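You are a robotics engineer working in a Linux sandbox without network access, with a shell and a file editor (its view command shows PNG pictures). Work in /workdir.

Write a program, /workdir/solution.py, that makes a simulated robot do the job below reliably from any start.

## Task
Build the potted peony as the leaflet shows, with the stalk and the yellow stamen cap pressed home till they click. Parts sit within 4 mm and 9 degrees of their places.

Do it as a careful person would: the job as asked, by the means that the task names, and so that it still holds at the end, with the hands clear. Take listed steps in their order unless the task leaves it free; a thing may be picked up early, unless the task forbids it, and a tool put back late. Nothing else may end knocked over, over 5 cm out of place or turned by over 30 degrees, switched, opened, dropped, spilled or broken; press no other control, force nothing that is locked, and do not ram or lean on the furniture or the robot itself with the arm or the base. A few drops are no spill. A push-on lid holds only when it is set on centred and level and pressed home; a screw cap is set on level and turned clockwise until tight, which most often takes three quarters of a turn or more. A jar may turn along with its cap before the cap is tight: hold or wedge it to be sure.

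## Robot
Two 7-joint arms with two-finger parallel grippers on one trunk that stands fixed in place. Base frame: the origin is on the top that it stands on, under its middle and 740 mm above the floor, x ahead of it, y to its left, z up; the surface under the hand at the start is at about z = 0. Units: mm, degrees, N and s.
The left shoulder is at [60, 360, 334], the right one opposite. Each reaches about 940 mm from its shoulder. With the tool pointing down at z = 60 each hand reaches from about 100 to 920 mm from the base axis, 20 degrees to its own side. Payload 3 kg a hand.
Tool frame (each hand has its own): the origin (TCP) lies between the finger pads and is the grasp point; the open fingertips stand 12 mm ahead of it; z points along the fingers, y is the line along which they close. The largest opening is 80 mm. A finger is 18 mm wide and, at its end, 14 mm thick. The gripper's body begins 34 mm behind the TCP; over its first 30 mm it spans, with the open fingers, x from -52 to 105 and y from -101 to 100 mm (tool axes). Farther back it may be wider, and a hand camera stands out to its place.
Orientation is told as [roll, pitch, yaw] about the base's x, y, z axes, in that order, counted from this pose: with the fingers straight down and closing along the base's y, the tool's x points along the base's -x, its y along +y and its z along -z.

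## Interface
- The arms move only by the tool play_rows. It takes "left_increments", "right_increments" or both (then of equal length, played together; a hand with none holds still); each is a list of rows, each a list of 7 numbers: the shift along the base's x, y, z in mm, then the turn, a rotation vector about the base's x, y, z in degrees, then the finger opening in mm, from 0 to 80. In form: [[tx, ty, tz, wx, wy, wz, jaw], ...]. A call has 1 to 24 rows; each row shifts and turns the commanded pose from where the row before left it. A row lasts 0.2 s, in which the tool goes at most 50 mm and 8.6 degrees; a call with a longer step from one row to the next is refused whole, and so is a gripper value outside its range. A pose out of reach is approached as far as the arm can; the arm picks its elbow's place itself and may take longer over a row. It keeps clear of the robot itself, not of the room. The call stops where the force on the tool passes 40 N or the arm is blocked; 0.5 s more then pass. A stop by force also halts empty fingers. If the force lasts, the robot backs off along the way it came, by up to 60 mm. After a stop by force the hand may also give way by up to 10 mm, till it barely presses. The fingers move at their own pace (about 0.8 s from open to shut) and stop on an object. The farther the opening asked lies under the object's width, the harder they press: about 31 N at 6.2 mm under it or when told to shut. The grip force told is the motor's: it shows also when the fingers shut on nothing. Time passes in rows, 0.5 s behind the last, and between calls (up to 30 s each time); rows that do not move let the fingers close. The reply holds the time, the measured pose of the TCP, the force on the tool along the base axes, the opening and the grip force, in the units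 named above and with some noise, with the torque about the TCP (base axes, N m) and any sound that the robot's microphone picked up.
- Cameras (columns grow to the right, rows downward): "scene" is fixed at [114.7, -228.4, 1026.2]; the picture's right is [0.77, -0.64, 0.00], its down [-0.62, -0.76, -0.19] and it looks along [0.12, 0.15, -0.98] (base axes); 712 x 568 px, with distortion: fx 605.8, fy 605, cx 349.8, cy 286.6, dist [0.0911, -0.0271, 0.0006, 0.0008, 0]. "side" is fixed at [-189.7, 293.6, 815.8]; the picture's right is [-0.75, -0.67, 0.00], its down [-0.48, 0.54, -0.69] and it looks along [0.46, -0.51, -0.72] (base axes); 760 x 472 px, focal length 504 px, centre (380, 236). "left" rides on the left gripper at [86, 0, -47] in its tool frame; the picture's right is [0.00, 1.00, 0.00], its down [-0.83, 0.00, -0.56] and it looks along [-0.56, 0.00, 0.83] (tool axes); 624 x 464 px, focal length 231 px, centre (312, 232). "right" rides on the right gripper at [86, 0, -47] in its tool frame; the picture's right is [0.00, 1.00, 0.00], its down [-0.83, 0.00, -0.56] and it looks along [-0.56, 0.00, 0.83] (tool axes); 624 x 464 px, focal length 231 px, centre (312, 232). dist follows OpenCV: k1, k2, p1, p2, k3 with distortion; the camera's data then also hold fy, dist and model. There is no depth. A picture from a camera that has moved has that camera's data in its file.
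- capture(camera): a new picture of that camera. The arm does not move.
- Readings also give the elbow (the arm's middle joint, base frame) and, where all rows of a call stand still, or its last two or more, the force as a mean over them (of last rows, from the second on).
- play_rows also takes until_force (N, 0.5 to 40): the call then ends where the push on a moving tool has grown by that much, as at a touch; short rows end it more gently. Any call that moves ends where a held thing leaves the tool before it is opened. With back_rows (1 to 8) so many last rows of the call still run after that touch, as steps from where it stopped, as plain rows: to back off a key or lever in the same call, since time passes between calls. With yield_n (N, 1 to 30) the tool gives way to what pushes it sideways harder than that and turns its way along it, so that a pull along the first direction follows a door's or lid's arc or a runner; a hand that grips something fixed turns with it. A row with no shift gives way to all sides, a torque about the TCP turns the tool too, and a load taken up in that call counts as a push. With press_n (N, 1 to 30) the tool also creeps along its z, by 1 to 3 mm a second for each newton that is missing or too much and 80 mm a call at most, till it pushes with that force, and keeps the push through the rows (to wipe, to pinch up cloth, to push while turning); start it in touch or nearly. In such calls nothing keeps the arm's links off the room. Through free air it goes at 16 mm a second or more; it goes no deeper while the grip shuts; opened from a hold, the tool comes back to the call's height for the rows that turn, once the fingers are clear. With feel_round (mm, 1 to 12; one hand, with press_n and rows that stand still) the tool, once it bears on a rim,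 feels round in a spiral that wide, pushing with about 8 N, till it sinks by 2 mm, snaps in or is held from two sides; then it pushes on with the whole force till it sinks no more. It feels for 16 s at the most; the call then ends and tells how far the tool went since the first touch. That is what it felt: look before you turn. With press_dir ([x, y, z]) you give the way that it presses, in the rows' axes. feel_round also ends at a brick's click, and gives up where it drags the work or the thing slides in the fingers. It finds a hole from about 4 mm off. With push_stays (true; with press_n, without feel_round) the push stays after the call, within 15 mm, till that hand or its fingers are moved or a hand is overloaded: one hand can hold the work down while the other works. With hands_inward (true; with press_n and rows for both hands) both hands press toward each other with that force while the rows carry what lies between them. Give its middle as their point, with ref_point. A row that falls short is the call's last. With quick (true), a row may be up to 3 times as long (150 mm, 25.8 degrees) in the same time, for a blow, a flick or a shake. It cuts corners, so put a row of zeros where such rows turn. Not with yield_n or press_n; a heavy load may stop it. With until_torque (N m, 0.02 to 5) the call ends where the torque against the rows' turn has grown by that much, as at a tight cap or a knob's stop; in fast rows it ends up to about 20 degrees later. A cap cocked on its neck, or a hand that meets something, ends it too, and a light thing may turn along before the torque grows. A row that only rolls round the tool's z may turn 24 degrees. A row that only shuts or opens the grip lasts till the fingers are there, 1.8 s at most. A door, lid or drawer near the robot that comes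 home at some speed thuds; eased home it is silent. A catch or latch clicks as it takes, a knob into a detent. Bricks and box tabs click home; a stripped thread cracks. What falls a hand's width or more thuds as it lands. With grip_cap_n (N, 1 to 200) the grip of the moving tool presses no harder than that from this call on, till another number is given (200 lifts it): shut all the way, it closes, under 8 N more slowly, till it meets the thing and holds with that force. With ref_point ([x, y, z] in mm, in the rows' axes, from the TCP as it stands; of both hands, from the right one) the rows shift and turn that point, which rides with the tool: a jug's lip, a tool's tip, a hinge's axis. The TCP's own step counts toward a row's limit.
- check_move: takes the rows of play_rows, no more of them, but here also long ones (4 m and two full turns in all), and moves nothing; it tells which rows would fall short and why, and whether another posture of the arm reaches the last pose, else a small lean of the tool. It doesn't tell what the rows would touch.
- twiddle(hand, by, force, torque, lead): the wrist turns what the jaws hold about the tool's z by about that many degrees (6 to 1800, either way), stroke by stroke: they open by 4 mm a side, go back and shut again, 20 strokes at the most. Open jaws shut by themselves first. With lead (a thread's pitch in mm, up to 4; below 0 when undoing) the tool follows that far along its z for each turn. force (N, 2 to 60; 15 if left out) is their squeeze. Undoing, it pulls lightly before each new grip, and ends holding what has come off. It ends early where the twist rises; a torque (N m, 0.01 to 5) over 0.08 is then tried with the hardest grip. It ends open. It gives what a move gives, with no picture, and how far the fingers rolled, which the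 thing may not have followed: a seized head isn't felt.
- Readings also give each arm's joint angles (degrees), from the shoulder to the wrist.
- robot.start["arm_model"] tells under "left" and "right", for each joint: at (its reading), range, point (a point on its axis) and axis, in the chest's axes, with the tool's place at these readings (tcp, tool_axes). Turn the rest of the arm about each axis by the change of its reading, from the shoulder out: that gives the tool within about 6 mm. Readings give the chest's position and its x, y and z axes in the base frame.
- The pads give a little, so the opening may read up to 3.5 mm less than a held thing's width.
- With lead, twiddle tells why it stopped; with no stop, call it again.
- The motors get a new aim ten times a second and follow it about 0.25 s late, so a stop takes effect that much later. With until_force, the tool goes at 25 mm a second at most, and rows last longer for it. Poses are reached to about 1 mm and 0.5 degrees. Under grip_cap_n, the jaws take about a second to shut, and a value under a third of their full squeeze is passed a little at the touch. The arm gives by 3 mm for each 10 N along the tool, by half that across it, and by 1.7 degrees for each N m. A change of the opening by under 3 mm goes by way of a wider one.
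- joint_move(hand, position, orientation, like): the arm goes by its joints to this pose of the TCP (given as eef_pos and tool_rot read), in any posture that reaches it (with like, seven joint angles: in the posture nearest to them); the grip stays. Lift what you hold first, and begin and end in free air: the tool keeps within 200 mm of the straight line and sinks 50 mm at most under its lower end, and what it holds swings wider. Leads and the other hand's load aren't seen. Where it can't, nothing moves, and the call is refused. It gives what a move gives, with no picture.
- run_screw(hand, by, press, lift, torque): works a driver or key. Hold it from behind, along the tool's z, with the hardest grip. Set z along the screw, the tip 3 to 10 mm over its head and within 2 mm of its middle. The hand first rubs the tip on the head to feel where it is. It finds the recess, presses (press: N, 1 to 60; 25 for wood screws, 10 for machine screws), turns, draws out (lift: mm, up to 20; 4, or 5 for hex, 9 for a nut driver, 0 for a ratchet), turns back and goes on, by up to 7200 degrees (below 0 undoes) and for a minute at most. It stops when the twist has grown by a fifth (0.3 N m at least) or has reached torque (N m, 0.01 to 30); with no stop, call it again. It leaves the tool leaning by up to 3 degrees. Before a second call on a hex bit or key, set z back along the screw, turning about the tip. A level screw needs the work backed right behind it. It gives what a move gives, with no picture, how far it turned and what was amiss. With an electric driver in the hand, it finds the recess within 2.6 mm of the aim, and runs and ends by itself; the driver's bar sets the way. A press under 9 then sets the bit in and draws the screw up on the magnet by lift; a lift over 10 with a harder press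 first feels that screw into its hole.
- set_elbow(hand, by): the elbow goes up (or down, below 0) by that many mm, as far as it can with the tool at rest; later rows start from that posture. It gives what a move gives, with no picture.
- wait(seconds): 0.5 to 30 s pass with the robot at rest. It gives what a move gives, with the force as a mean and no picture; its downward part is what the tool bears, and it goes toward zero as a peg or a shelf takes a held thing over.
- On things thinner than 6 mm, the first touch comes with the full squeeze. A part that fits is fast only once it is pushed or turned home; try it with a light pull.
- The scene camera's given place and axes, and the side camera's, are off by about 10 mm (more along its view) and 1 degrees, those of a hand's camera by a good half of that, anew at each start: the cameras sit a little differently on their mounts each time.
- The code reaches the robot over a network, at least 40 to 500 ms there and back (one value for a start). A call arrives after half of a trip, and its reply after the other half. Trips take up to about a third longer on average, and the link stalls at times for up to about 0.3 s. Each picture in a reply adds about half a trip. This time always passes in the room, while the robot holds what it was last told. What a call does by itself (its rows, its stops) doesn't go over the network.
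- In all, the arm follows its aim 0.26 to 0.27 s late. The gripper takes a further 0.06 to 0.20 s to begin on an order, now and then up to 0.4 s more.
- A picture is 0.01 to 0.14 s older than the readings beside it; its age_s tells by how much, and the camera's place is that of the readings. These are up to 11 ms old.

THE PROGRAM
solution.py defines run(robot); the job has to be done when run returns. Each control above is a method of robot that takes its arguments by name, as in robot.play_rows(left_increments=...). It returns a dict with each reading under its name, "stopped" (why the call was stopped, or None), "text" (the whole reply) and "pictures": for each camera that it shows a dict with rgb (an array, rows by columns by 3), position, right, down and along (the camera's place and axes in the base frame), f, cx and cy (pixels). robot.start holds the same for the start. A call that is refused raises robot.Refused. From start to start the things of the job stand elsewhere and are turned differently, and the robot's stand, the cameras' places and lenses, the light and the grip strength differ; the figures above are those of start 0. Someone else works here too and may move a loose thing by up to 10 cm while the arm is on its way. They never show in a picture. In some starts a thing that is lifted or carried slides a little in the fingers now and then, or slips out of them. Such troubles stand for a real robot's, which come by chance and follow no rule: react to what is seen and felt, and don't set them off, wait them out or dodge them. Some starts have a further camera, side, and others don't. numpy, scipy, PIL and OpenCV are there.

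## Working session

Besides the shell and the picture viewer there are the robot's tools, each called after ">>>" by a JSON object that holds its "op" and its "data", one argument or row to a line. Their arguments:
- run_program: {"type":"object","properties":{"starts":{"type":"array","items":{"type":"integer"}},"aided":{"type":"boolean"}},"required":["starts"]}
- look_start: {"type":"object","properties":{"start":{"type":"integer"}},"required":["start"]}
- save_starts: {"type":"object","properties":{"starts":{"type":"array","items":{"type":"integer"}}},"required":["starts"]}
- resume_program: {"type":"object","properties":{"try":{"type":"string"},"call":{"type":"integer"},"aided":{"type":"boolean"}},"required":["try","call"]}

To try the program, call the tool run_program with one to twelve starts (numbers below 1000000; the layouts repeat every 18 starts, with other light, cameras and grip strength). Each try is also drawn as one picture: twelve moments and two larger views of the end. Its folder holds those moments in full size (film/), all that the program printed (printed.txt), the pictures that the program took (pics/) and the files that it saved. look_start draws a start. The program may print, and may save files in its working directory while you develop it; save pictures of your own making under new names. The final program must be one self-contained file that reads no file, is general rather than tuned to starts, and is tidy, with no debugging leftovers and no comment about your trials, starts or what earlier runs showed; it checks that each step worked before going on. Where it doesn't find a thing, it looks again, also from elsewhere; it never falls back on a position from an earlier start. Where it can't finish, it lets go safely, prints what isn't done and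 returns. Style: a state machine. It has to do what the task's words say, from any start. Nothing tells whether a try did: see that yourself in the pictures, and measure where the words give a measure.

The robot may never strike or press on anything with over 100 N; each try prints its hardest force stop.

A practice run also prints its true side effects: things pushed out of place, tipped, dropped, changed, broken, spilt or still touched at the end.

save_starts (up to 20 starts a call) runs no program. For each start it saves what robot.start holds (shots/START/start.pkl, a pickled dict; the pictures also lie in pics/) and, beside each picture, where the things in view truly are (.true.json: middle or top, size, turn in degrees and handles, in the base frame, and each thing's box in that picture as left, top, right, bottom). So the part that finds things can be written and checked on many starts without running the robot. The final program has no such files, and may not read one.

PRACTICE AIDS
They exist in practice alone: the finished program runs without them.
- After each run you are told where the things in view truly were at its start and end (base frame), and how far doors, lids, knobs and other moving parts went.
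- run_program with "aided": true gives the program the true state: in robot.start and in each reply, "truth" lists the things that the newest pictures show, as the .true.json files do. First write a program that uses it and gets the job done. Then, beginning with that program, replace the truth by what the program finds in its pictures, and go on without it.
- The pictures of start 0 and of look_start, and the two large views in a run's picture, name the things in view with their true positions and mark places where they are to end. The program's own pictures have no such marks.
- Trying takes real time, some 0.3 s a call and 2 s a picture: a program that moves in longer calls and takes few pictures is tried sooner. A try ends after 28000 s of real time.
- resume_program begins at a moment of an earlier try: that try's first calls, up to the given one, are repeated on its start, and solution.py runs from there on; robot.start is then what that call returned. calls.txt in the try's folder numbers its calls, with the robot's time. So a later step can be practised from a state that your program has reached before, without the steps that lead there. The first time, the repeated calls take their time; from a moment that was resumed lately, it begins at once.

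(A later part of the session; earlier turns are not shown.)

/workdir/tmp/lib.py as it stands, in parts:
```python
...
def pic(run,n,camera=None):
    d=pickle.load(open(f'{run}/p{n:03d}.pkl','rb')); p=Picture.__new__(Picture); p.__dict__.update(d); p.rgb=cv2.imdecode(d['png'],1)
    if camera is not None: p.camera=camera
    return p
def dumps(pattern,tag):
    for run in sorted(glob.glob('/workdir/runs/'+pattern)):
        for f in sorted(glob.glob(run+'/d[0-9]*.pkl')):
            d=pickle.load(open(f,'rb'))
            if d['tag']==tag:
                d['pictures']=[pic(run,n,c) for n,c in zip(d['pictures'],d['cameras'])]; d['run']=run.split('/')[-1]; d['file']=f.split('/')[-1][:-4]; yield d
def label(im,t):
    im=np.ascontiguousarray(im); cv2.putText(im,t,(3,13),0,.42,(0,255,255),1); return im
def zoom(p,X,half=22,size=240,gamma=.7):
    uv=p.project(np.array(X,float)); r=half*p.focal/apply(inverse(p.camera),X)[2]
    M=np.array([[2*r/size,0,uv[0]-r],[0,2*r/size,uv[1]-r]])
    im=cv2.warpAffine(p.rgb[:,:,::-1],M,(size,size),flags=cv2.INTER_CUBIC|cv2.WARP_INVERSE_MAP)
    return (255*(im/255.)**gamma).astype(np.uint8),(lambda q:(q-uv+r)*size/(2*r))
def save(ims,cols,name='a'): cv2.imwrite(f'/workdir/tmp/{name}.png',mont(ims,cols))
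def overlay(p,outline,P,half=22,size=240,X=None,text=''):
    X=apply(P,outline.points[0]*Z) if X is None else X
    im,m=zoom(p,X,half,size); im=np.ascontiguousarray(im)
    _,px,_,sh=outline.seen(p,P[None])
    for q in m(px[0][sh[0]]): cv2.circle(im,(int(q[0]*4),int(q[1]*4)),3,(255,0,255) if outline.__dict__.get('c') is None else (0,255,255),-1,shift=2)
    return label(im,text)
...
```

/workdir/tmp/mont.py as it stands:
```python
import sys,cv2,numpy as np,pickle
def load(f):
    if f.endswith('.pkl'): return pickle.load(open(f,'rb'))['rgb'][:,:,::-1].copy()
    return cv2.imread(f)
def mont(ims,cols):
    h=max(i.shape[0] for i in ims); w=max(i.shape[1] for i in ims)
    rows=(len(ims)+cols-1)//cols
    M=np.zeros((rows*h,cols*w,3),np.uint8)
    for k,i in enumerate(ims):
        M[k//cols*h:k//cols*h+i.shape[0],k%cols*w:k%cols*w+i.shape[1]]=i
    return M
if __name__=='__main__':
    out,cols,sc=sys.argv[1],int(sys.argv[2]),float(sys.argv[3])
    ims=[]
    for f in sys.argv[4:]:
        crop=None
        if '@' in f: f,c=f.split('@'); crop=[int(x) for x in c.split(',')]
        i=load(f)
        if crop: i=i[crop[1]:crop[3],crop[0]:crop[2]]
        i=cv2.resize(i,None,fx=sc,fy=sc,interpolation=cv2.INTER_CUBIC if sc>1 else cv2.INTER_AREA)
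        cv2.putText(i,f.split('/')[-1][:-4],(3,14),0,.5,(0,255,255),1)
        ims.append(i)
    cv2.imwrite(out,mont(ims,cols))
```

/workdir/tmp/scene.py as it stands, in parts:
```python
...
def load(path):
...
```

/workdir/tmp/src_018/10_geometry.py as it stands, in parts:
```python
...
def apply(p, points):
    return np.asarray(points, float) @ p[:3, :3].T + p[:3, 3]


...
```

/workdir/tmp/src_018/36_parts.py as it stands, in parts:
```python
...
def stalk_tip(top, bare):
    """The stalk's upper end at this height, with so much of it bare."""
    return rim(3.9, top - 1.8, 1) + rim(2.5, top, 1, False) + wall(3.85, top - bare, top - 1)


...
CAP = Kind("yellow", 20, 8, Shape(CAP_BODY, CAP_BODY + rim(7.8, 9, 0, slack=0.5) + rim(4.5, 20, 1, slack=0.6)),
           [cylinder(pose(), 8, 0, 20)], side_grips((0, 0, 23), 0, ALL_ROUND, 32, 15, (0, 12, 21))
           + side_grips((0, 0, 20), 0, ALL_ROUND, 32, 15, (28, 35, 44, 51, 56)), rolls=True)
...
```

View /workdir/runs/018_start33/film.png

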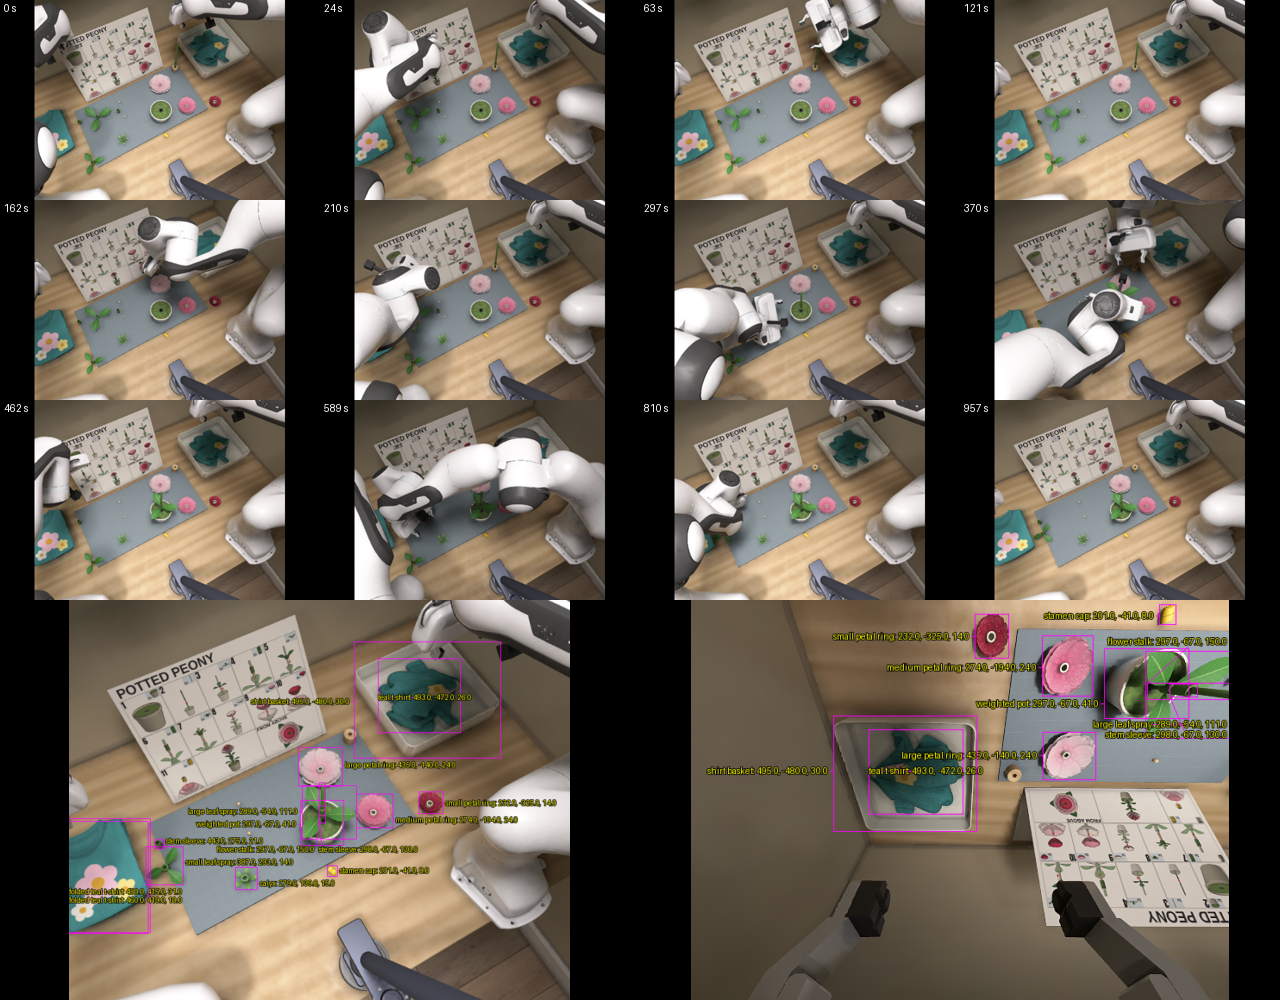

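```bash
cd /workdir; for r in runs/017_start* runs/018_start*; do echo "== $r"; awk '/\] aim \[/{match($0,/\[.[a-z ]*.\]/); n=substr($0,RSTART+2,RLENGTH-4)} /in hand/{for(i=1;i<=NF;i++) if($i=="tilt") printf "%s:%s ", substr(n,1,9), $(i+1)} /left the tool/&&/STOPPED/{printf "LOST "} /not to be made out/{printf "UNSEEN "} /heard pop/{printf "POP "} END{print ""}' $r/printed.txt; done; sed -n '/c259\] pick/,/c285/p' runs/018_start33/printed.txt | cut -c1-200; sed -n '/c431\] aim/,/c468\]/p' runs/018_start33/printed.txt | cut -c1-200 | head -20
```

```text
== runs/017_start17
stalk:0.44 large lea:0.29 lower sle:0.28 small lea:0.89 LOST upper sle:1.82 calyx:12.20 large pet:2.35 medium pe:7.83 small pet:1.16 stamen ca:2.45 
== runs/017_start2
stalk:0.47 large lea:0.59 lower sle:4.09 small lea:1.26 upper sle:0.15 
== runs/017_start7
stalk:0.29 large lea:0.12 lower sle:1.20 small lea:0.49 upper sle:0.09 calyx:1.35 large pet:10.08 medium pe:7.20 small pet:1.27 stamen ca:3.13 
== runs/017_start9
stalk:0.36 large lea:1.57 lower sle:1.47 small lea:3.71 LOST upper sle:3.71 
== runs/018_start18
stalk:1.30 large lea:0.49 lower sle:1.76 LOST small lea:0.55 upper sle:2.99 calyx:0.75 large pet:5.48 medium pe:7.16 UNSEEN small pet:1.58 stamen ca:4.04 stamen ca:7.39 stamen ca:3.82 stamen ca:3.30 stamen ca:3.11 stamen ca:14.70 
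== runs/018_start19

== runs/018_start22
stalk:0.72 large lea:1.16 lower sle:1.77 small lea:0.82 upper sle:2.82 calyx:1.16 large pet:2.13 medium pe:4.19 small pet:1.04 stamen ca:0.58 stamen ca:1.21 stamen ca:1.34 
== runs/018_start24
stalk:0.10 large lea:0.72 lower sle:0.22 small lea:1.52 upper sle:1.91 calyx:0.74 large pet:7.15 medium pe:7.77 medium pe:0.89 small pet:1.46 stamen ca:1.76 
== runs/018_start28
stalk:2.00 large lea:0.43 lower sle:1.48 small lea:0.27 upper sle:0.78 calyx:2.21 large pet:5.58 medium pe:10.37 medium pe:1.01 small pet:3.22 stamen ca:0.49 
== runs/018_start33
stalk:0.86 large lea:23.76 lower sle:5.69 POP UNSEEN LOST 
[472.5 c259] pick ['small leaf spray'] left s60 cpu 156
[488.4 c261] joints off left [  9.71   4.47  29.49 159.38 140.48 -11.57 -44.37] [-5.01  0.13  6.21  0.72 -4.08 -0.33  5.17]
[488.4 c262] refused it found no way there; nothing moved
[489.4 c264] refused it found no way there; nothing moved
[493.9 c265] joints off left [ 38.34   6.53  -7.35 161.89  -6.22 -11.99  18.41] [-5.74 -0.23  6.95  0.01  5.02  0.29 -4.31]
[493.9 c266] refused it found no way there; nothing moved
[496.4 c268] refused it found no way there; nothing moved
[498.1 c270] refused it found no way there; nothing moved
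[499.4 c272] refused it found no way there; nothing moved
[499.4 c273] refused it found no way there; nothing moved
[501.8 c274] joints off left [  15.04    8.48   -4.53  163.51 -141.51  -11.3    53.31] [  9.56  -0.38 -11.27   1.49   7.11  -0.5   -8.71]
[501.8 c275] refused it found no way there; nothing moved
[501.8 c276] refused it found no way there; nothing moved
[501.8 c277] refused it found no way there; nothing moved
[501.8 c278] refused it found no way there; nothing moved
[501.8 c278]   options 3 left
small leaf spray: no free way for the arm
[501.8 c278] recover ['small leaf spray'] left s61 cpu 157
[501.8 c278] find ['small leaf spray'] left s62 cpu 157
[508.0 c282] joints off left [ 13.6    1.31  36.09 162.66 -52.86  52.74  14.71] [ 11.6   -0.11 -11.39  -0.06   0.26  -0.04  -0.21]
[509.9 c285]   fit [54, 55] [0.61 0.75] [72. 72.] [168. 168. 168. 168.] [250.4 288.3   1.8] z[0.005 0.199 0.98 ]
[721.6 c431] aim ['small leaf spray'] left s74 cpu 198
[730.3 c438]   fit [63, 64] [0.89 0.91] [82. 82.] [99.] [297.4 -67.4   8.4] z[-0.  0.  1.]
[730.3 c438]   fit [63, 64] [0.3  0.46] [72. 72.] [-11. -25. -25. -27.] [301.6 -45.6 295.4] z[-0.515 -0.161  0.842]
[730.3 c438]   eyes [(-41, 126), (-104, 131)]
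[730.3 c438]   plant [ 0.5  -0.66  1.45] [297.42 -67.37 254.42]
small leaf spray: it is not to be made out in the hand
[730.3 c438] recover ['small leaf spray'] left s75 cpu 207
[730.3 c438] move_aside ['small leaf spray'] left s76 cpu 207
[743.5 c440] STOPPED joint_move stopped (left hand): the held thing left the tool; the commanded pose  [([455.5, 246.9, 155.9], 0.0)] None
[743.5 c440] joints off left [  5.44   3.04  11.95 141.68  -5.86  52.46  62.77] [ 10.06  -0.14 -10.15   0.22   0.76  -0.26  -0.57]
small leaf spray: the left arm was stopped on its way: stopped (left hand): the held thing left the tool; the commanded pose is now the measured one
[743.5 c440] recover ['small leaf spray'] left s77 cpu 208
[744.7 c441] find ['small leaf spray'] left s78 cpu 208
[744.7 c441] survey ['small leaf spray'] left s79 cpu 208
[752.6 c448] joints off left [  5.68  -2.2   -0.99 122.5   16.01  88.81  25.  ] [-13.28  -0.    13.09   0.     0.39  -0.01  -0.2 ]
[771.9 c468]   spot pale 52.50 0.77 [ 436. -142.]
```

```bash
cd /workdir; grep -n -E "^ *(23[3-8]|26[0-9]|27[0-8])\b" runs/018_start33/calls.txt | cut -c1-330 | head -30; head -3 runs/018_start33/calls.txt | cut -c1-300
```

```text
233:233 434.2 s play_rows
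234:234 437.2 s play_rows
235:235 438.0 s play_rows
236:236 438.8 s play_rows
237:237 441.1 s play_rows
238:238 442.3 s play_rows
260:260 484.4 s play_rows
261:261 488.4 s joint_move
262:262 489.4 s joint_move
263:263 493.9 s joint_move
264:264 496.4 s joint_move
265:265 498.1 s joint_move
266:266 499.4 s joint_move
267:267 501.8 s joint_move
268:268 503.8 s joint_move
269:269 504.6 s play_rows
270:270 504.7 s capture
271:271 508.0 s joint_move
272:272 509.1 s joint_move
273:273 509.9 s play_rows
274:274 509.9 s capture
275:275 521.5 s joint_move
276:276 523.6 s joint_move
277:277 525.0 s joint_move
278:278 526.2 s joint_move
1 1.3 s joint_move
2 3.3 s joint_move
3 4.0 s play_rows
```

```bash
cd /workdir; cat runs/01[4-8]*/printed.txt | grep refused | sed 's/.*refused//' | sort | uniq -c; for r in runs/017_start* runs/018_start*; do echo $r $(grep -c refused $r/printed.txt) $(grep -c "no route" $r/printed.txt) $(grep -c "no free way" $r/printed.txt) $(grep -c joint_move $r/calls.txt); done; python3 - <<'EOF'
import pickle
d=pickle.load(open('/workdir/shots/0/start.pkl','rb'))
print(d['arm_model']['left']['range'],d['arm_model']['right']['range'])
EOF
cat tmp/fake.py | head -60
```

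```text
    155  it found no way there; nothing moved
runs/017_start17 11 4 0 262
runs/017_start2 6 1 0 191
runs/017_start7 18 0 0 226
runs/017_start9 2 1 0 244
runs/018_start18 11 27 5 393
runs/018_start19 0 0 14 53
runs/018_start22 15 5 1 266
runs/018_start24 17 0 0 253
runs/018_start28 10 2 0 227
runs/018_start33 65 0 4 220
[[-164.0, 164.0], [-99.0, 99.0], [-164.0, 164.0], [6.0, 174.0], [-164.0, 164.0], [-33.0, 179.0], [-209.0, 119.0]] [[-164.0, 164.0], [-99.0, 99.0], [-164.0, 164.0], [6.0, 174.0], [-164.0, 164.0], [-33.0, 179.0], [-209.0, 119.0]]
"""kinematic stand-in for the robot, to catch plain bugs offline"""
import pickle,sys,json,glob,numpy as np
def make(P,s):
    class Fake:
        class Refused(Exception): pass
        def __init__(f):
            f.start=pickle.load(open(f'/workdir/shots/{s}/start.pkl','rb')); f.K={h:P['Kinematics'](h,f.start) for h in P['HANDS']}
            f.q={h:np.array(f.start[h+'_joint angles']) for h in P['HANDS']}; f.op={h:80 for h in P['HANDS']}; f.t=0
            tr=[]
            for g in glob.glob(f'/workdir/shots/{s}/pics/*.true.json'):
                t=json.load(open(g)); tr+=t if isinstance(t,list) else t['things']
            f.start['truth']=tr
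        def reply(f):
            f.t+=1; o={'stopped':None,'time':f.t}
            for h in f.q:
                T=f.K[h].tool(f.q[h]); o[h+'_eef_pos']=T[:3,3].tolist(); o[h+'_tool_rot']=P['tool_angles'](T).tolist(); o[h+'_joint angles']=f.q[h].tolist(); o[h+'_opening']=f.op[h]; o[h+'_force']=[0,0,0]
            return o
        def joint_move(f,hand,position,orientation,like): f.q[hand]=np.array(like); return f.reply()
        def play_rows(f,**k):
            for h in f.q:
                for r in k.get(h+'_increments',[]):
                    T=f.K[h].tool(f.q[h]); T=P['pose'](T[:3,3]+r[:3],P['Rotation'].from_rotvec(r[3:6],degrees=True).as_matrix()@T[:3,:3]); q=f.K[h].follow(f.q[h],[T]); f.op[h]=r[6]
                    if q is None: print('fake: rows fell short',f.q[h].round()) if not np.array_equal(f.q[h],getattr(f,'l',0)) else 0; f.l=f.q[h]; break
                    f.q[h]=q[0]
            return f.reply()
        def capture(f,camera):
            C=f.K[camera].tool(f.q[camera])@P['LENS']; p=dict(f.start['pictures'][camera]); p.update(position=C[:3,3],right=C[:3,0],down=C[:3,1],along=C[:3,2])
            return {'pictures':{camera:p},'truth':None}
    return Fake()
if __name__=='__main__':
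    P={}; exec(open('/workdir/tmp/prog.py').read(),P); s=int(sys.argv[1]); f=make(P,s)
    print(P['LENS'].round(2))
    st=[t for t in f.start['truth'] if t['name']=='flower stalk'][0]['centre']
    P['find_mat']=lambda p:P['pose']((st[0]-116,st[1]+251,0)); P['calibrate']=lambda p:dict.fromkeys(P['HANDS'],np.eye(4))
    P['_state']['robot']=P['Spy'](f,save=False); P['_run'](P['_state']['robot'])
```

```bash
cd /workdir; cat > tmp/t40.py <<'EOF'
exec(open('/workdir/tmp/lib.py').read())
r='/workdir/runs/018_start33'
ims=[]
for n,X,h in [(41,(290,-59,305),90),(42,(290,-59,305),90),(48,(296,-66,326),30),(49,(296,-66,326),30),(63,(297,-60,315),80),(64,(297,-60,315),80),(73,(384,281,14),70),(81,(384,281,14),70),(82,(384,281,14),70)]:
    ims.append(label(zoom(pic(r,n),X,h,330)[0],str(n)))
save(ims,3)
for n in (41,48,49,63,81):
    print(n,[(t['name'],t['centre'],t.get('tilt'),t.get('yaw')) for t in pic(r,n).truth if ('spray' in t['name'] or 'sleeve' in t['name'] or 'stalk' in t['name'])])
EOF
python3 tmp/t40.py
```

```text
41 [('large leaf spray', [283.0, -53.0, 312.0], 25, 137.0), ('stem sleeve', [408.0, 99.0, 21.0], 0, -78.0), ('small leaf spray', [248.0, 279.0, 13.0], 11, -104.0), ('stem sleeve', [443.0, 275.0, 21.0], 0, 169.0), ('flower stalk', [297.0, -67.0, 149.0], 0, -45.0)]
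48 [('large leaf spray', [289.0, -54.0, 110.0], 0, 118.0), ('stem sleeve', [297.0, -67.0, 327.0], 0, -33.0), ('small leaf spray', [248.0, 279.0, 13.0], 11, -104.0), ('stem sleeve', [443.0, 275.0, 21.0], 0, 169.0), ('flower stalk', [297.0, -67.0, 149.0], 0, -45.0)]
49 [('large leaf spray', [289.0, -54.0, 110.0], 0, 118.0), ('stem sleeve', [297.0, -67.0, 327.0], 0, -33.0), ('small leaf spray', [248.0, 279.0, 13.0], 11, -104.0), ('stem sleeve', [443.0, 275.0, 21.0], 0, 169.0), ('flower stalk', [297.0, -67.0, 149.0], 0, -45.0)]
63 [('large leaf spray', [289.0, -54.0, 111.0], 0, 117.0), ('stem sleeve', [298.0, -67.0, 130.0], 0, -34.0), ('small leaf spray', [312.0, -53.0, 300.0], 51, 90.0), ('stem sleeve', [443.0, 275.0, 21.0], 0, 169.0), ('flower stalk', [297.0, -67.0, 150.0], 0, -46.0)]
81 [('large leaf spray', [289.0, -54.0, 111.0], 0, 117.0), ('stem sleeve', [298.0, -67.0, 130.0], 0, -34.0), ('small leaf spray', [387.0, 293.0, 14.0], 171, 79.0), ('stem sleeve', [443.0, 275.0, 21.0], 0, 169.0), ('flower stalk', [297.0, -67.0, 150.0], 0, -46.0)]
```

View /workdir/tmp/a.png

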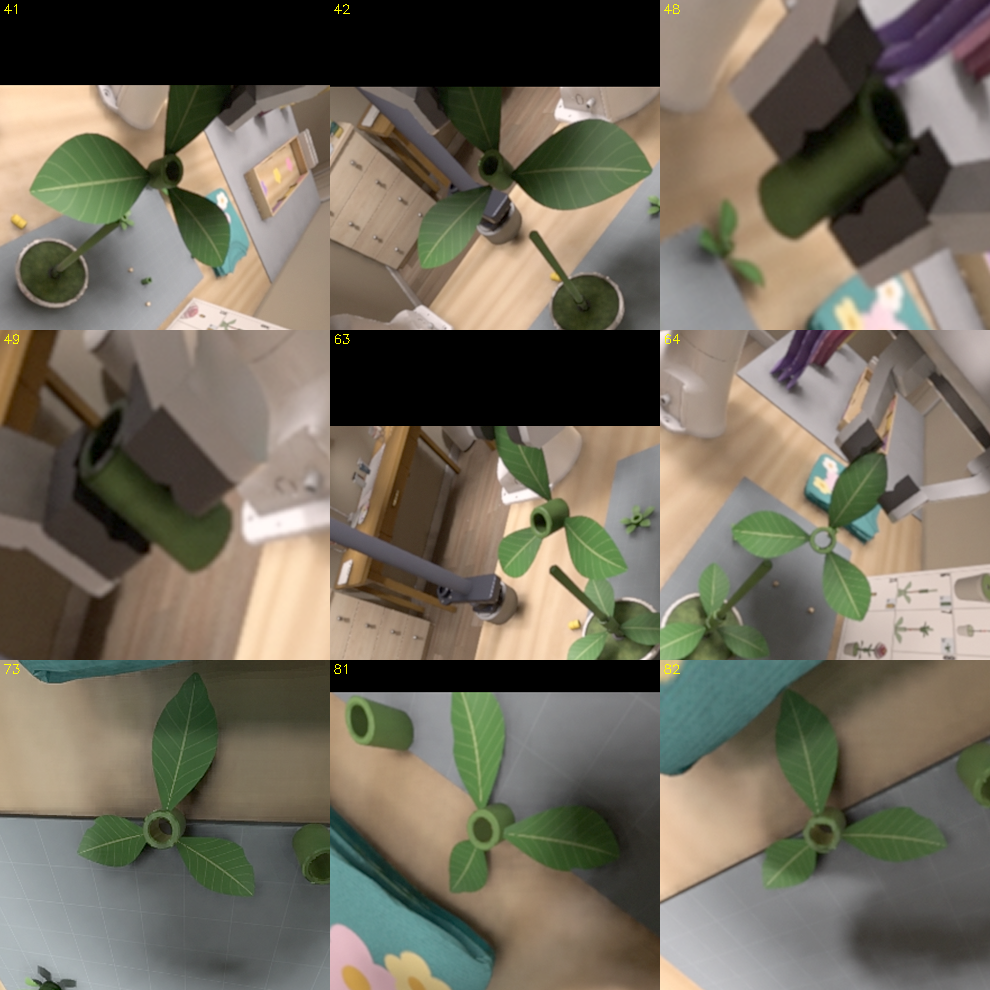

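```bash
cd /workdir; grep -v "joints off\|  spot\|refused" runs/018_start18/printed.txt | cut -c1-170 | sed -n '/s119/,/c928\] thread/p' | head -80
```

```text
[1493.8 c726] next_part ['small petal ring'] right s119 cpu 378
[1493.8 c726] find ['stamen cap'] right s120 cpu 378
[1513.4 c734]   fit [117, 118] [0.61 0.75] [80. 79.] [64. 70. 47. 10.] [152.  137.3   7.4] z[ 1.    -0.008 -0.025]
[1513.4 c734] pick ['stamen cap'] left s121 cpu 383
[1531.8 c740]   still at [0.54] [116] [0. 1. 0.]
[1540.6 c746]   shut 14.50 16 [ 0.37 -0.14 -0.6 ] 12.00
[1543.5 c748] carry ['stamen cap'] left s122 cpu 386
[1543.5 c748] move_aside ['stamen cap'] left s123 cpu 387
[1564.7 c758] find ['stamen cap'] left s124 cpu 391
[1574.4 c764]   fit [120, 121] [0.73 0.65] [79. 79.] [60. 53. 57. 56.] [366.8 136.7  15.9] z[-0.488  0.872  0.024]
[1574.4 c764] pick ['stamen cap'] left s125 cpu 395
[1601.7 c772]   still at [0.58] [87] [0. 0. 0.]
[1610.8 c778]   shut 14.60 16 [-0.55 -0.31 -0.2 ] 35.00
[1613.5 c780] carry ['stamen cap'] left s126 cpu 403
[1613.5 c780] move_aside ['stamen cap'] left s127 cpu 403
[1628.2 c785] find ['stamen cap'] left s128 cpu 410
[1642.6 c792]   fit [123, 124] [0.74 0.86] [60. 58.] [63. 55. 25. 24.] [358.6 148.8  15.9] z[ 0.509 -0.861 -0.017]
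[1642.6 c792] pick ['stamen cap'] left s129 cpu 414
[1665.1 c799]   still at [0.61] [87] [0. 0. 0.]
[1674.1 c805]   shut 14.10 16 [ 0.52 -0.15  0.02] 43.00
[1676.9 c807] carry ['stamen cap'] left s130 cpu 421
[1676.9 c807] move_aside ['stamen cap'] left s131 cpu 421
[1691.7 c815] find ['stamen cap'] left s132 cpu 422
[1709.2 c825]   fit [126, 127] [1.01 0.97] [78. 78.] [110. 110. 109. 110.] [343.9 143.   10.3] z[-0.014  0.003  1.   ]
[1709.2 c825] pick ['stamen cap'] right s133 cpu 427
[1724.5 c831]   still at [0.69] [115] [0. 0. 0.]
[1733.3 c837]   shut 14.30 15 [-0.13 -0.07  0.  ] 0.00
[1736.0 c839] carry ['stamen cap'] left s134 cpu 428
[1740.3 c841] aim ['stamen cap'] left s135 cpu 429
[1756.2 c851]   fit [129, 130] [0.66 0.48] [42. 42.] [23.] [ 265.2 -160.6    8.7] z[0. 0. 1.]
[1756.2 c851]   fit [129, 130] [0.54 0.59] [41. 42.] [22. 14. 22. 10.] [ 265.9 -160.5  317.3] z[0.051 0.045 0.998]
[1756.2 c851]   eyes [(-61, 132), (39, 128)]
[1756.2 c851]   in hand [-0.05 -0.13 -2.3 ] tilt 4.04 tcp r,h 1.33 20.66 lean 4.04 was 0.00
[1756.2 c851]   plant [-0.26  0.18  1.5 ] [ 265.18 -160.56  254.74]
[1756.2 c851] thread ['stamen cap'] left s136 cpu 434
stamen cap: the hand has no room to thread it
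[1756.2 c851] recover ['stamen cap'] left s137 cpu 434
[1756.2 c851] carry ['stamen cap'] left s138 cpu 434
[1770.0 c857] move_aside ['stamen cap'] left s139 cpu 435
[1782.5 c863] find ['stamen cap'] left s140 cpu 437
[1799.5 c872]   fit [131, 132] [1.03 0.94] [78. 78.] [120. 119. 119. 119.] [363.5 142.8   9.8] z[-0.005  0.001  1.   ]
[1799.5 c872] pick ['stamen cap'] right s141 cpu 442
[1815.6 c878]   still at [0.79] [116] [ 2. -1.  0.]
[1822.6 c882]   shut 14.20 15 [ 0.51 -0.2   0.5 ] 0.00
[1825.3 c884] carry ['stamen cap'] left s142 cpu 444
[1831.4 c887] aim ['stamen cap'] left s143 cpu 444
[1848.4 c895]   fit [134, 135] [0.64 0.45] [42. 42.] [20.] [ 264.8 -160.3    8.2] z[ 0. -0.  1.]
[1848.4 c895]   fit [134, 135] [0.69 0.54] [49. 55.] [19. 18.  5. 19.] [ 265.4 -159.7  317.8] z[0.077 0.104 0.992]
[1848.4 c895]   eyes [(-80, 172), (39, 169)]
[1848.4 c895]   in hand [ 0.13 -0.21 -1.12] tilt 7.39 tcp r,h 2.78 21.70 lean 7.39 was 0.00
[1848.4 c895]   plant [-0.3   0.21 -0.59] [ 264.89 -160.35  254.15]
[1848.4 c895] thread ['stamen cap'] left s144 cpu 452
stamen cap: the hand has no room to thread it
[1848.4 c895] recover ['stamen cap'] left s145 cpu 452
[1848.4 c895] carry ['stamen cap'] left s146 cpu 452
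[1848.4 c895] no route
[1871.4 c903] aim ['stamen cap'] left s147 cpu 460
[1885.5 c911]   fit [136, 137] [0.69 0.52] [42. 42.] [26.] [ 265.1 -160.2    8.8] z[ 0. -0.  1.]
[1885.5 c911]   fit [136, 137] [0.7  0.64] [45. 39.] [28. 28. 28. 27.] [ 265.9 -159.2  316. ] z[-0.045 -0.048  0.998]
[1885.5 c911]   eyes [(-80, 171), (19, 129)]
[1885.5 c911]   in hand [ 1.12 -0.37 -0.03] tilt 3.82 tcp r,h 2.08 21.65 lean 3.68 was 7.39
[1885.5 c911]   plant [0.28 0.13 0.66] [ 265.16 -160.22  254.81]
[1885.5 c911] thread ['stamen cap'] left s148 cpu 466
[1894.3 c914]   threaded 5 -1.05 [-1.0, -0.3, 0.8] 13.90
stamen cap: it did not go on
[1894.3 c914] recover ['stamen cap'] left s149 cpu 466
[1896.5 c915] carry ['stamen cap'] left s150 cpu 466
[1908.3 c921] aim ['stamen cap'] left s151 cpu 467
[1913.5 c925] no route
[1913.5 c925] no route
[1926.1 c928]   fit [138, 139] [0.71 0.57] [42. 42.] [29.] [ 265.2 -160.     8.4] z[ 0. -0.  1.]
[1926.1 c928]   fit [138, 139] [0.62 0.65] [31. 54.] [21. 20. 21. 19.] [ 265.9 -159.5  317.2] z[-0.059 -0.01   0.998]
[1926.1 c928]   eyes [(-61, 130), (-99, 172)]
[1926.1 c928]   in hand [ 0.72  0.34 -0.19] tilt 3.30 tcp r,h 2.72 21.52 lean 3.06 was 3.68
[1926.1 c928]   plant [ 0.01  0.09 -0.37] [ 265.17 -160.13  254.44]
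[1926.1 c928] thread ['stamen cap'] left s152 cpu 480
```

```bash
cd /workdir; cat src/30_camera.py src/34_outline.py
```

```text
# ---------------------------------------------------------------------------------------------------- hand cameras

PALM_ROWS = 28
FAINT = 0.035
LENS = pose((86, 0, -47), turn(Y, -34.15)[:3, :3] @ np.array([Y, -X, Z]).T)


class Picture:
    """A picture of a hand camera. The camera's pose has x to the right, y down and z along the view."""

    def __init__(self, hand, data, mount_error, tool, blockers):
        self.hand, self.rgb, self.focal, self.tool, self.blockers = hand, data["rgb"], data["f"], tool, blockers
        self.centre = np.array([data["cx"], data["cy"]]) - 0.5
        self.camera = tool @ LENS @ mount_error

    @property
    def eye(self):
        return self.camera[:3, 3]

    def project(self, points):
        local = apply(inverse(self.camera), points)
        return local[..., :2] / np.maximum(local[..., 2:], 1e-3) * self.focal + self.centre

    def rays(self, pixels):
        return np.c_[(pixels - self.centre) / self.focal, np.ones(len(pixels))]

    @cached_property
    def free_range(self):
        """How far the view is free of the robot, at every third pixel."""
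        rows, columns = np.mgrid[1:self.rgb.shape[0]:3, 1:self.rgb.shape[1]:3]
        rays = unit(self.rays(np.c_[columns.ravel(), rows.ravel()])) @ self.camera[:3, :3].T
        ranges = free_ranges(self.eye, rays, self.blockers).reshape(rows.shape).astype(np.float32)
        ranges[rows > self.rgb.shape[0] - PALM_ROWS] = 0
        ranges[[0, -1]] = ranges[:, [0, -1]] = 0
        return cv2.erode(ranges, np.ones((2, 2)))

    def shows(self, points):
        return np.linalg.norm(points - self.eye, axis=-1) < sample(self.free_range, (self.project(points) - 1) / 3)

    def chroma(self):
        """The logarithms of red and of blue over green."""
        logs = np.log(cv2.GaussianBlur(self.rgb.astype(np.float32), (0, 0), 0.8) + 6)
        return logs[..., [0, 2]] - logs[..., [1]]

    @cached_property
    def slopes(self):
        """How fast each colour changes to the right and downward, for the brightness there."""
        smooth = cv2.GaussianBlur(self.rgb.astype(np.float32), (0, 0), 0.7)
        level = 8 * (cv2.GaussianBlur(smooth.mean(2), (0, 0), 2)[..., None] + 25)
        return [cv2.Sobel(smooth, -1, dx, 1 - dx) / level for dx in (1, 0)]

    @cached_property
    def edges(self):
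        """Cosine and sine of twice the direction across the edge at each pixel; near nought where there is none."""
        dx, dy = self.slopes
        xx, yy, xy = (dx * dx).sum(2), (dy * dy).sum(2), (dx * dy).sum(2)
        around = cv2.GaussianBlur(xx + yy, (0, 0), 1.5)
        return np.dstack([xx - yy, 2 * xy]) / (0.6 * (xx + yy) + 0.4 * around + FAINT ** 2)[..., None]

    @cached_property
    def wide_edges(self):
        return 2 * cv2.GaussianBlur(self.edges, (0, 0), 2.5)


def free_ranges(eye, rays, blockers):
    """How far each ray of unit length goes before it meets one of the spheres."""
    offsets = blockers[:, :3] - eye
    along = rays @ offsets.T
    inside = blockers[:, 3] ** 2 - (offsets ** 2).sum(1) + along ** 2
    return np.where((inside > 0) & (along > 0), along - np.sqrt(np.abs(inside)), FAR).min(-1, initial=FAR)


def sample(image, pixels):
    flat = np.reshape(pixels, (-1, 2)).astype(np.float32)
    padded = np.resize(flat, (len(flat) // 1024 + 1, 1024, 2))
    values = cv2.remap(image, padded, None, cv2.INTER_LINEAR, borderMode=cv2.BORDER_REPLICATE)
    return values.reshape((-1,) + image.shape[2:])[:len(flat)].reshape(np.shape(pixels)[:-1] + image.shape[2:])


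def viewing_pose(eye, target, roll, lift):
    """The tool pose that puts the camera at the eye, with the target so many degrees over the picture's middle."""
    camera = with_axis(pose(eye, DOWN) @ turn(Z, 90.0), np.subtract(target, eye))
    return camera @ turn(Z, -float(roll)) @ turn(X, -float(lift)) @ inverse(LENS)


def matched_features(pictures):
    """Rays, each in its camera's axes, to the features that pairs of pictures share, and the pairs' numbers."""
    sift = cv2.SIFT_create(900, contrastThreshold=0.02, enable_precise_upscale=True)
    found = [sift.detectAndCompute(cv2.cvtColor(p.rgb, cv2.COLOR_RGB2GRAY), None) for p in pictures]
    pairs, first, second = [], [], []
    for i, j in itertools.combinations(range(len(pictures)), 2):
        if min(len(found[i][0]), len(found[j][0])) < 2:
            continue
        for best, runner_up in cv2.BFMatcher().knnMatch(found[i][1], found[j][1], k=2):
            a, b = found[i][0][best.queryIdx].pt, found[j][0][best.trainIdx].pt
            if best.distance < 0.7 * runner_up.distance and np.hypot(a[0] - b[0], a[1] - b[1]) > 4:
                pairs.append((i, j))
                first.append(pictures[i].rays(np.array([a]))[0])
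                second.append(pictures[j].rays(np.array([b]))[0])
    return np.array(pairs), np.array(first), np.array(second)


def calibrate(pictures):
    """How far each camera sits off its stated place: the errors that make the rays to shared features meet."""
    pairs, first, second = matched_features(pictures)
    if len(pairs) < 200:
        raise Setback("too few features to calibrate the cameras")

    def errors(x):
        return {hand: pose(v[:3], Rotation.from_rotvec(v[3:] / 100).as_matrix())
                for hand, v in zip(HANDS, x.reshape(2, 6))}

    def misses(x):
        cameras = np.array([p.tool @ LENS @ errors(x)[p.hand] for p in pictures])
        a, b = cameras[pairs[:, 0]], cameras[pairs[:, 1]]
        ray_a, ray_b = np.einsum("nij,nj->ni", a[:, :3, :3], first), np.einsum("nij,nj->ni", b[:, :3, :3], second)
        baseline = b[:, :3, 3] - a[:, :3, 3]
        line_a = np.einsum("nji,nj->ni", a[:, :3, :2], np.cross(baseline, ray_b))
        line_b = np.einsum("nji,nj->ni", b[:, :3, :2], np.cross(baseline, ray_a))
        scale = np.sqrt((line_a ** 2).sum(1) + (line_b ** 2).sum(1))
        return pictures[0].focal * (np.cross(baseline, ray_a) * ray_b).sum(1) / scale

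    x = np.zeros(12)
    for tolerance in 3, 1, 0.3:
        x = least_squares(misses, x, loss="cauchy", f_scale=tolerance).x
    dbg("calibration", len(pairs), (np.abs(misses(x)) < 0.5).mean(), x)  #DBG
    if (np.abs(misses(x)) < 0.7).mean() < 0.35:
        raise Setback("the cameras' pictures do not agree")
    return errors(x)


# ---------------------------------------------------------------------------------------------------- outlines

SPACING = 1.3


@dataclass
class Outline:
    """Points on a part's edges, in the part's frame.

    A point shows if one of its two faces is turned to the camera. One with a side lies on the left or right
    silhouette of a round wall. The slack tells how far the true edge may lie off the point.
    """
    points: np.ndarray
    tangents: np.ndarray
    faces: np.ndarray
    sides: np.ndarray
    slack: np.ndarray

    def __add__(self, other):
        return Outline(*[np.concatenate(pair) for pair in zip(vars(self).values(), vars(other).values())])

    def seen(self, picture, poses):
        """For each pose: the points, their pixels, the direction across the edge there, and which of them show."""
        rotations, places = poses[:, :3, :3], poses[:, None, :3, 3]
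        eye = (picture.eye - places) @ rotations
        grazing = self.points[:, 0] / np.hypot(eye[..., 0], eye[..., 1])
        round_by = np.arctan2(eye[..., 1], eye[..., 0]) + self.sides * np.arccos(np.clip(grazing, -1, 1))
        on_wall = heading(np.degrees(round_by)) * self.points[:, :1] + self.points * Z
        local = np.where(self.sides[:, None] == 0, self.points, on_wall)
        points = local @ rotations.transpose(0, 2, 1) + places
        pixels = picture.project(points)
        along = picture.project(points + 0.1 * self.tangents @ rotations.transpose(0, 2, 1)) - pixels
        across = along[..., ::-1] * [1, -1] / (np.linalg.norm(along, axis=-1, keepdims=True) + 1e-9)
        facing = np.einsum("pni,nki->pnk", unit(eye - local), self.faces).max(-1) > 0.08
        return points, pixels, across, np.where(self.sides == 0, facing, grazing < 0.5) & picture.shows(points)


def rim(radius, z, face, outward=True, slack=0.15):
    """A round edge of an end face that looks up (1) or down (-1); an outward one also shows from the side."""
    radial = circle(1, 0, min(60, int(2 * np.pi * radius / SPACING)))
    end = np.tile(face * Z, (len(radial), 1))
    return Outline(radius * radial + z * Z, np.cross(Z, radial), np.stack([end, radial if outward else end], 1),
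                   np.zeros(len(radial)), np.full(len(radial), slack))


def wall(radius, bottom, top, slack=0.15):
    heights = np.linspace(bottom + 1, top - 1, min(30, int((top - bottom) / SPACING))).repeat(2)
    count = len(heights)
    return Outline(radius * X + heights[:, None] * Z, np.tile(Z, (count, 1)), np.zeros((count, 2, 3)),
                   np.resize([1, -1], count), np.full(count, slack))


def tube(radius, bore, bottom, top):
    return (rim(radius, top, 1) + rim(bore, top, 1, False) + wall(radius, bottom, top)
            + rim(radius, bottom, -1) + rim(bore, bottom, -1, False))


def leaves(margin, count, slack=0.3):
    """Leaves all round, the first along x, from points on one margin of it."""
    curve = CubicSpline(np.linspace(0, 1, len(margin)), margin)
    shares = np.linspace(0.08, 0.95, int(margin[-1][0] / 4) + 3)
    copies = [turn(Z, 360 * k / count)[:3, :3] * [1, side, 1] for k in range(count) for side in (1, -1)]
    points = np.concatenate([curve(shares) @ c.T for c in copies])
    return Outline(points, np.concatenate([unit(curve(shares, 1)) @ c.T for c in copies]),
                   np.tile([Z, -Z], (len(points), 1, 1)), np.zeros(len(points)), np.full(len(points), slack))


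def doubled(across):
    return np.stack([across[..., 0] ** 2 - across[..., 1] ** 2, 2 * across[..., 0] * across[..., 1]], -1)


def agreement(outline, pictures, poses, wide=False):
    """How well edges in the pictures run along the outline at each pose: the sum, and over how many points."""
    total, count = 0, 0
    for picture in pictures:
        _, pixels, across, shown = outline.seen(picture, poses)
        likeness = (sample(picture.wide_edges if wide else picture.edges, pixels) * doubled(across)).sum(-1)
        total, count = total + (likeness * shown).sum(1), count + shown.sum(1)
    return total, count


def best_shift(outline, pictures, guess, reach):
    """The guess shifted, within the reach along each axis, to where the outline fits best, and its merit."""
    shifts = np.stack(np.meshgrid(*[np.linspace(-r, r, 2 * int(r / 0.7) + 1) for r in reach]), -1).reshape(-1, 3)
    pivot, merits = apply(guess, outline.points[0] * Z), np.zeros(len(shifts))
    for picture in pictures:
        _, pixels, across, shown = [a[0] for a in outline.seen(picture, guess[None])]
        if not shown.any():
            continue
        moves = np.clip(picture.project(pivot + shifts) - picture.project(pivot), -100, 100)
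        corner, start = np.floor(pixels[shown].min(0)), np.floor(moves.min(0))
        spots = np.round(pixels[shown] - corner).astype(int)
        stencil = np.zeros((*(spots.max(0)[::-1] + 1), 2), np.float32)
        np.add.at(stencil, (spots[:, 1], spots[:, 0]), doubled(across[shown]))
        size = (spots.max(0) + moves.max(0) - start).astype(int) + 3
        window = cv2.warpAffine(picture.edges, np.c_[np.eye(2), -corner - start], tuple(size))
        merits += sample(cv2.matchTemplate(window, stencil, cv2.TM_CCORR), moves - start) - 0.3 * shown.sum()
    return merits.max(), shifted(guess, shifts[merits.argmax()])


def turned_about(p, pivot, rotations):
    """The pose turned about a point on its z, by each of the rotations in its own axes."""
    return p @ pose(pivot * Z) @ rotations @ pose(-pivot * Z)


def leanings(most, step):
    """Rotations that lean z in all directions, by up to so many degrees."""
    return np.array([pose()] + [turn(heading(azimuth), float(step * k)) for k in range(1, int(most / step) + 1)
                                for azimuth in np.arange(6 * k) * 60 / k])


def refine(outline, pictures, guess, firmness):
    """The pose that lays the outline on the nearest edges; its axis stays within about so many degrees."""
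    found, steps = guess, np.arange(-5, 5.1, 0.5)
    for width in 2.5, 2, 1.5, 1.2, 1, 1, 1:
        pivot = apply(found, outline.points[0] * Z)
        axis = np.outer(found[:3, 2], found[:3, 2])
        terms = [np.eye(3, 6) * 0.3, np.c_[np.zeros((3, 3)), (np.eye(3) - axis) * 57 / firmness + 5 * axis]]
        misses = [np.zeros(3), np.cross(found[:3, 2], guess[:3, 2]) * 57 / firmness]
        for picture in pictures:
            points, pixels, across, shown = [a[0] for a in outline.seen(picture, found[None])]
            points, pixels, across = points[shown], pixels[shown], across[shown]
            lines = pixels[:, None] + steps[:, None] * across[:, None]
            dx, dy = [sample(slope, lines) * across[:, None, [k]] for k, slope in enumerate(picture.slopes)]
            strength = np.linalg.norm(dx + dy, axis=-1)
            before, peak, after = strength[:, :-2], strength[:, 1:-1], strength[:, 2:]
            offsets = steps[1:-1] + 0.25 * (after - before) / np.maximum(2 * peak - before - after, 1e-6)
            rates = np.stack([((picture.project(points + 0.01 * way) - pixels) * across).sum(1) * 100
                              for way in np.eye(3)], 1)
            slack = np.hypot(outline.slack[shown] * np.linalg.norm(rates, axis=1), 0.3)[:, None]
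            trust = ((peak >= before) & (peak > after)) * peak ** 2 / (peak ** 2 + FAINT ** 2) \
                * np.exp(-0.5 * (offsets / (2 * width * slack)) ** 2)
            pick = np.arange(len(points)), trust.argmax(1)
            weights = np.sqrt(trust[pick]) / slack[:, 0] / 3
            terms.append(np.c_[rates, np.cross(points - pivot, rates)] * weights[:, None])
            misses.append(offsets[pick] * weights)
        step = np.linalg.lstsq(np.concatenate(terms), np.concatenate(misses), rcond=None)[0]
        found = pose(pivot + step[:3], Rotation.from_rotvec(step[3:]).as_matrix()) @ pose(-pivot) @ found
    return found


@dataclass(eq=False)
class Shape:
    """What a thing is known by in a picture: a small core, and all its edges, which repeat so often round its axis."""
    core: Outline
    whole: Outline
    folds: int = 0

    def swing(self, pictures, guess):
        """The guess leant and spun about its core to where the far edges fit best."""
        spins = turn(Z, np.arange(0, 360 / self.folds, 3.0) if self.folds else np.zeros(1))
        rotations = (leanings(12, 3)[:, None] @ spins).reshape(-1, 4, 4)
        poses = turned_about(guess, self.core.points[0, 2], rotations)
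        total, count = agreement(self.whole, pictures, poses, wide=True)
        return poses[np.argmax(total - 0.2 * count)]

    def fit(self, pictures, guesses, reach, firmness=15):
        """The pose near one of the guesses that the pictures bear out, or None."""
        placed = sorted((best_shift(self.core, pictures, guess, reach) for guess in guesses), key=lambda p: -p[0])
        poses = [refine(self.core, pictures, p, min(firmness, 5)) for _, p in placed[:4]]
        if self.whole is not self.core:
            poses = [refine(self.whole, pictures, self.swing(pictures, p), firmness) for p in poses]
        total, count = agreement(self.whole, pictures, np.array(poses))
        best = poses[np.argmax(total - 0.3 * count)]
        total, count = np.array([agreement(self.core, [picture], best[None]) for picture in pictures])[..., 0].T
        dbg_fit(self, pictures, poses, best, total, count)  #DBG
        return best if (total >= 0.4 * count).all() and total.sum() > 0.5 * count.sum() and count.min() >= 10 else None

    def still_at(self, picture, place):
        """Whether the picture gives no cause to doubt that the thing is at this place."""
        nearest = best_shift(self.whole, [picture], place, (2, 2, 0))[1]
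        total, count = agreement(self.whole, [picture], nearest[None])
        dbg("  still at", total / np.maximum(count, 1), count, nearest[:3, 3] - place[:3, 3])  #DBG
        return count[0] < 25 or total[0] > 0.3 * count[0]
```

```bash
cd /workdir; cat > tmp/t41.py <<'EOF'
exec(open('/workdir/tmp/lib.py').read())
ims=[]
for d in dumps('018_start18','aim'):
    if d['name']!='stamen cap': continue
    t=[x for x in d['pictures'][0].truth if x['name']=='stamen cap']; s=[x for x in d['pictures'][0].truth if x['name']=='flower stalk']
    print(d['file'],t and (t[0]['centre'],t[0]['tilt'],t[0]['foot_top_z']),'found',apply(d['found'],10*Z),'guess',apply(d['guess'],10*Z),s and s[0]['centre'],apply(d['plant'],246*Z))
    if len(ims)>=16: continue
    for p in d['pictures']:
        ims.append(overlay(p,CAP.shape.whole,d['found'],18,250,X=apply(d['found'],10*Z),text=d['file']+' %d'%p.number))
        tip=apply(d['plant'],246*Z); ims.append(overlay(p,stalk_tip(246,9),d['plant'],18,250,X=tip))
save(ims,4)
EOF
python3 tmp/t41.py
```

```text
d042 ([266.0, -161.0, 325.0], 180, [315.0, 335.0]) found [ 266.42 -160.07  327.27] guess [ 266.02 -160.48  325.  ] [265.0, -161.0, 149.0] [ 265.18 -160.56  254.74]
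d044 ([266.0, -159.0, 326.0], 180, [316.0, 336.0]) found [ 266.16 -158.68  327.73] guess [ 265.58 -159.89  326.7 ] [265.0, -161.0, 149.0] [ 264.89 -160.35  254.15]
d045 ([265.0, -160.0, 324.0], 173, [313.0, 335.0]) found [ 265.42 -159.68  326.01] guess [ 265.65 -160.33  325.89] [265.0, -161.0, 149.0] [ 265.16 -160.22  254.81]
d046 ([266.0, -160.0, 325.0], 176, [315.0, 336.0]) found [ 265.35 -159.56  327.19] guess [ 265.59 -160.19  326.96] [265.0, -161.0, 149.0] [ 265.17 -160.13  254.44]
d047 ([265.0, -161.0, 325.0], 177, [314.0, 335.0]) found [ 265.23 -160.14  326.81] guess [ 264.77 -160.03  326.58] [265.0, -161.0, 149.0] [ 265.18 -159.87  254.11]
d048 ([265.0, -161.0, 323.0], 177, [313.0, 334.0]) found [ 265.67 -159.33  325.17] guess [ 264.85 -159.68  325.41] [265.0, -161.0, 149.0] [ 265.27 -160.12  254.31]
```

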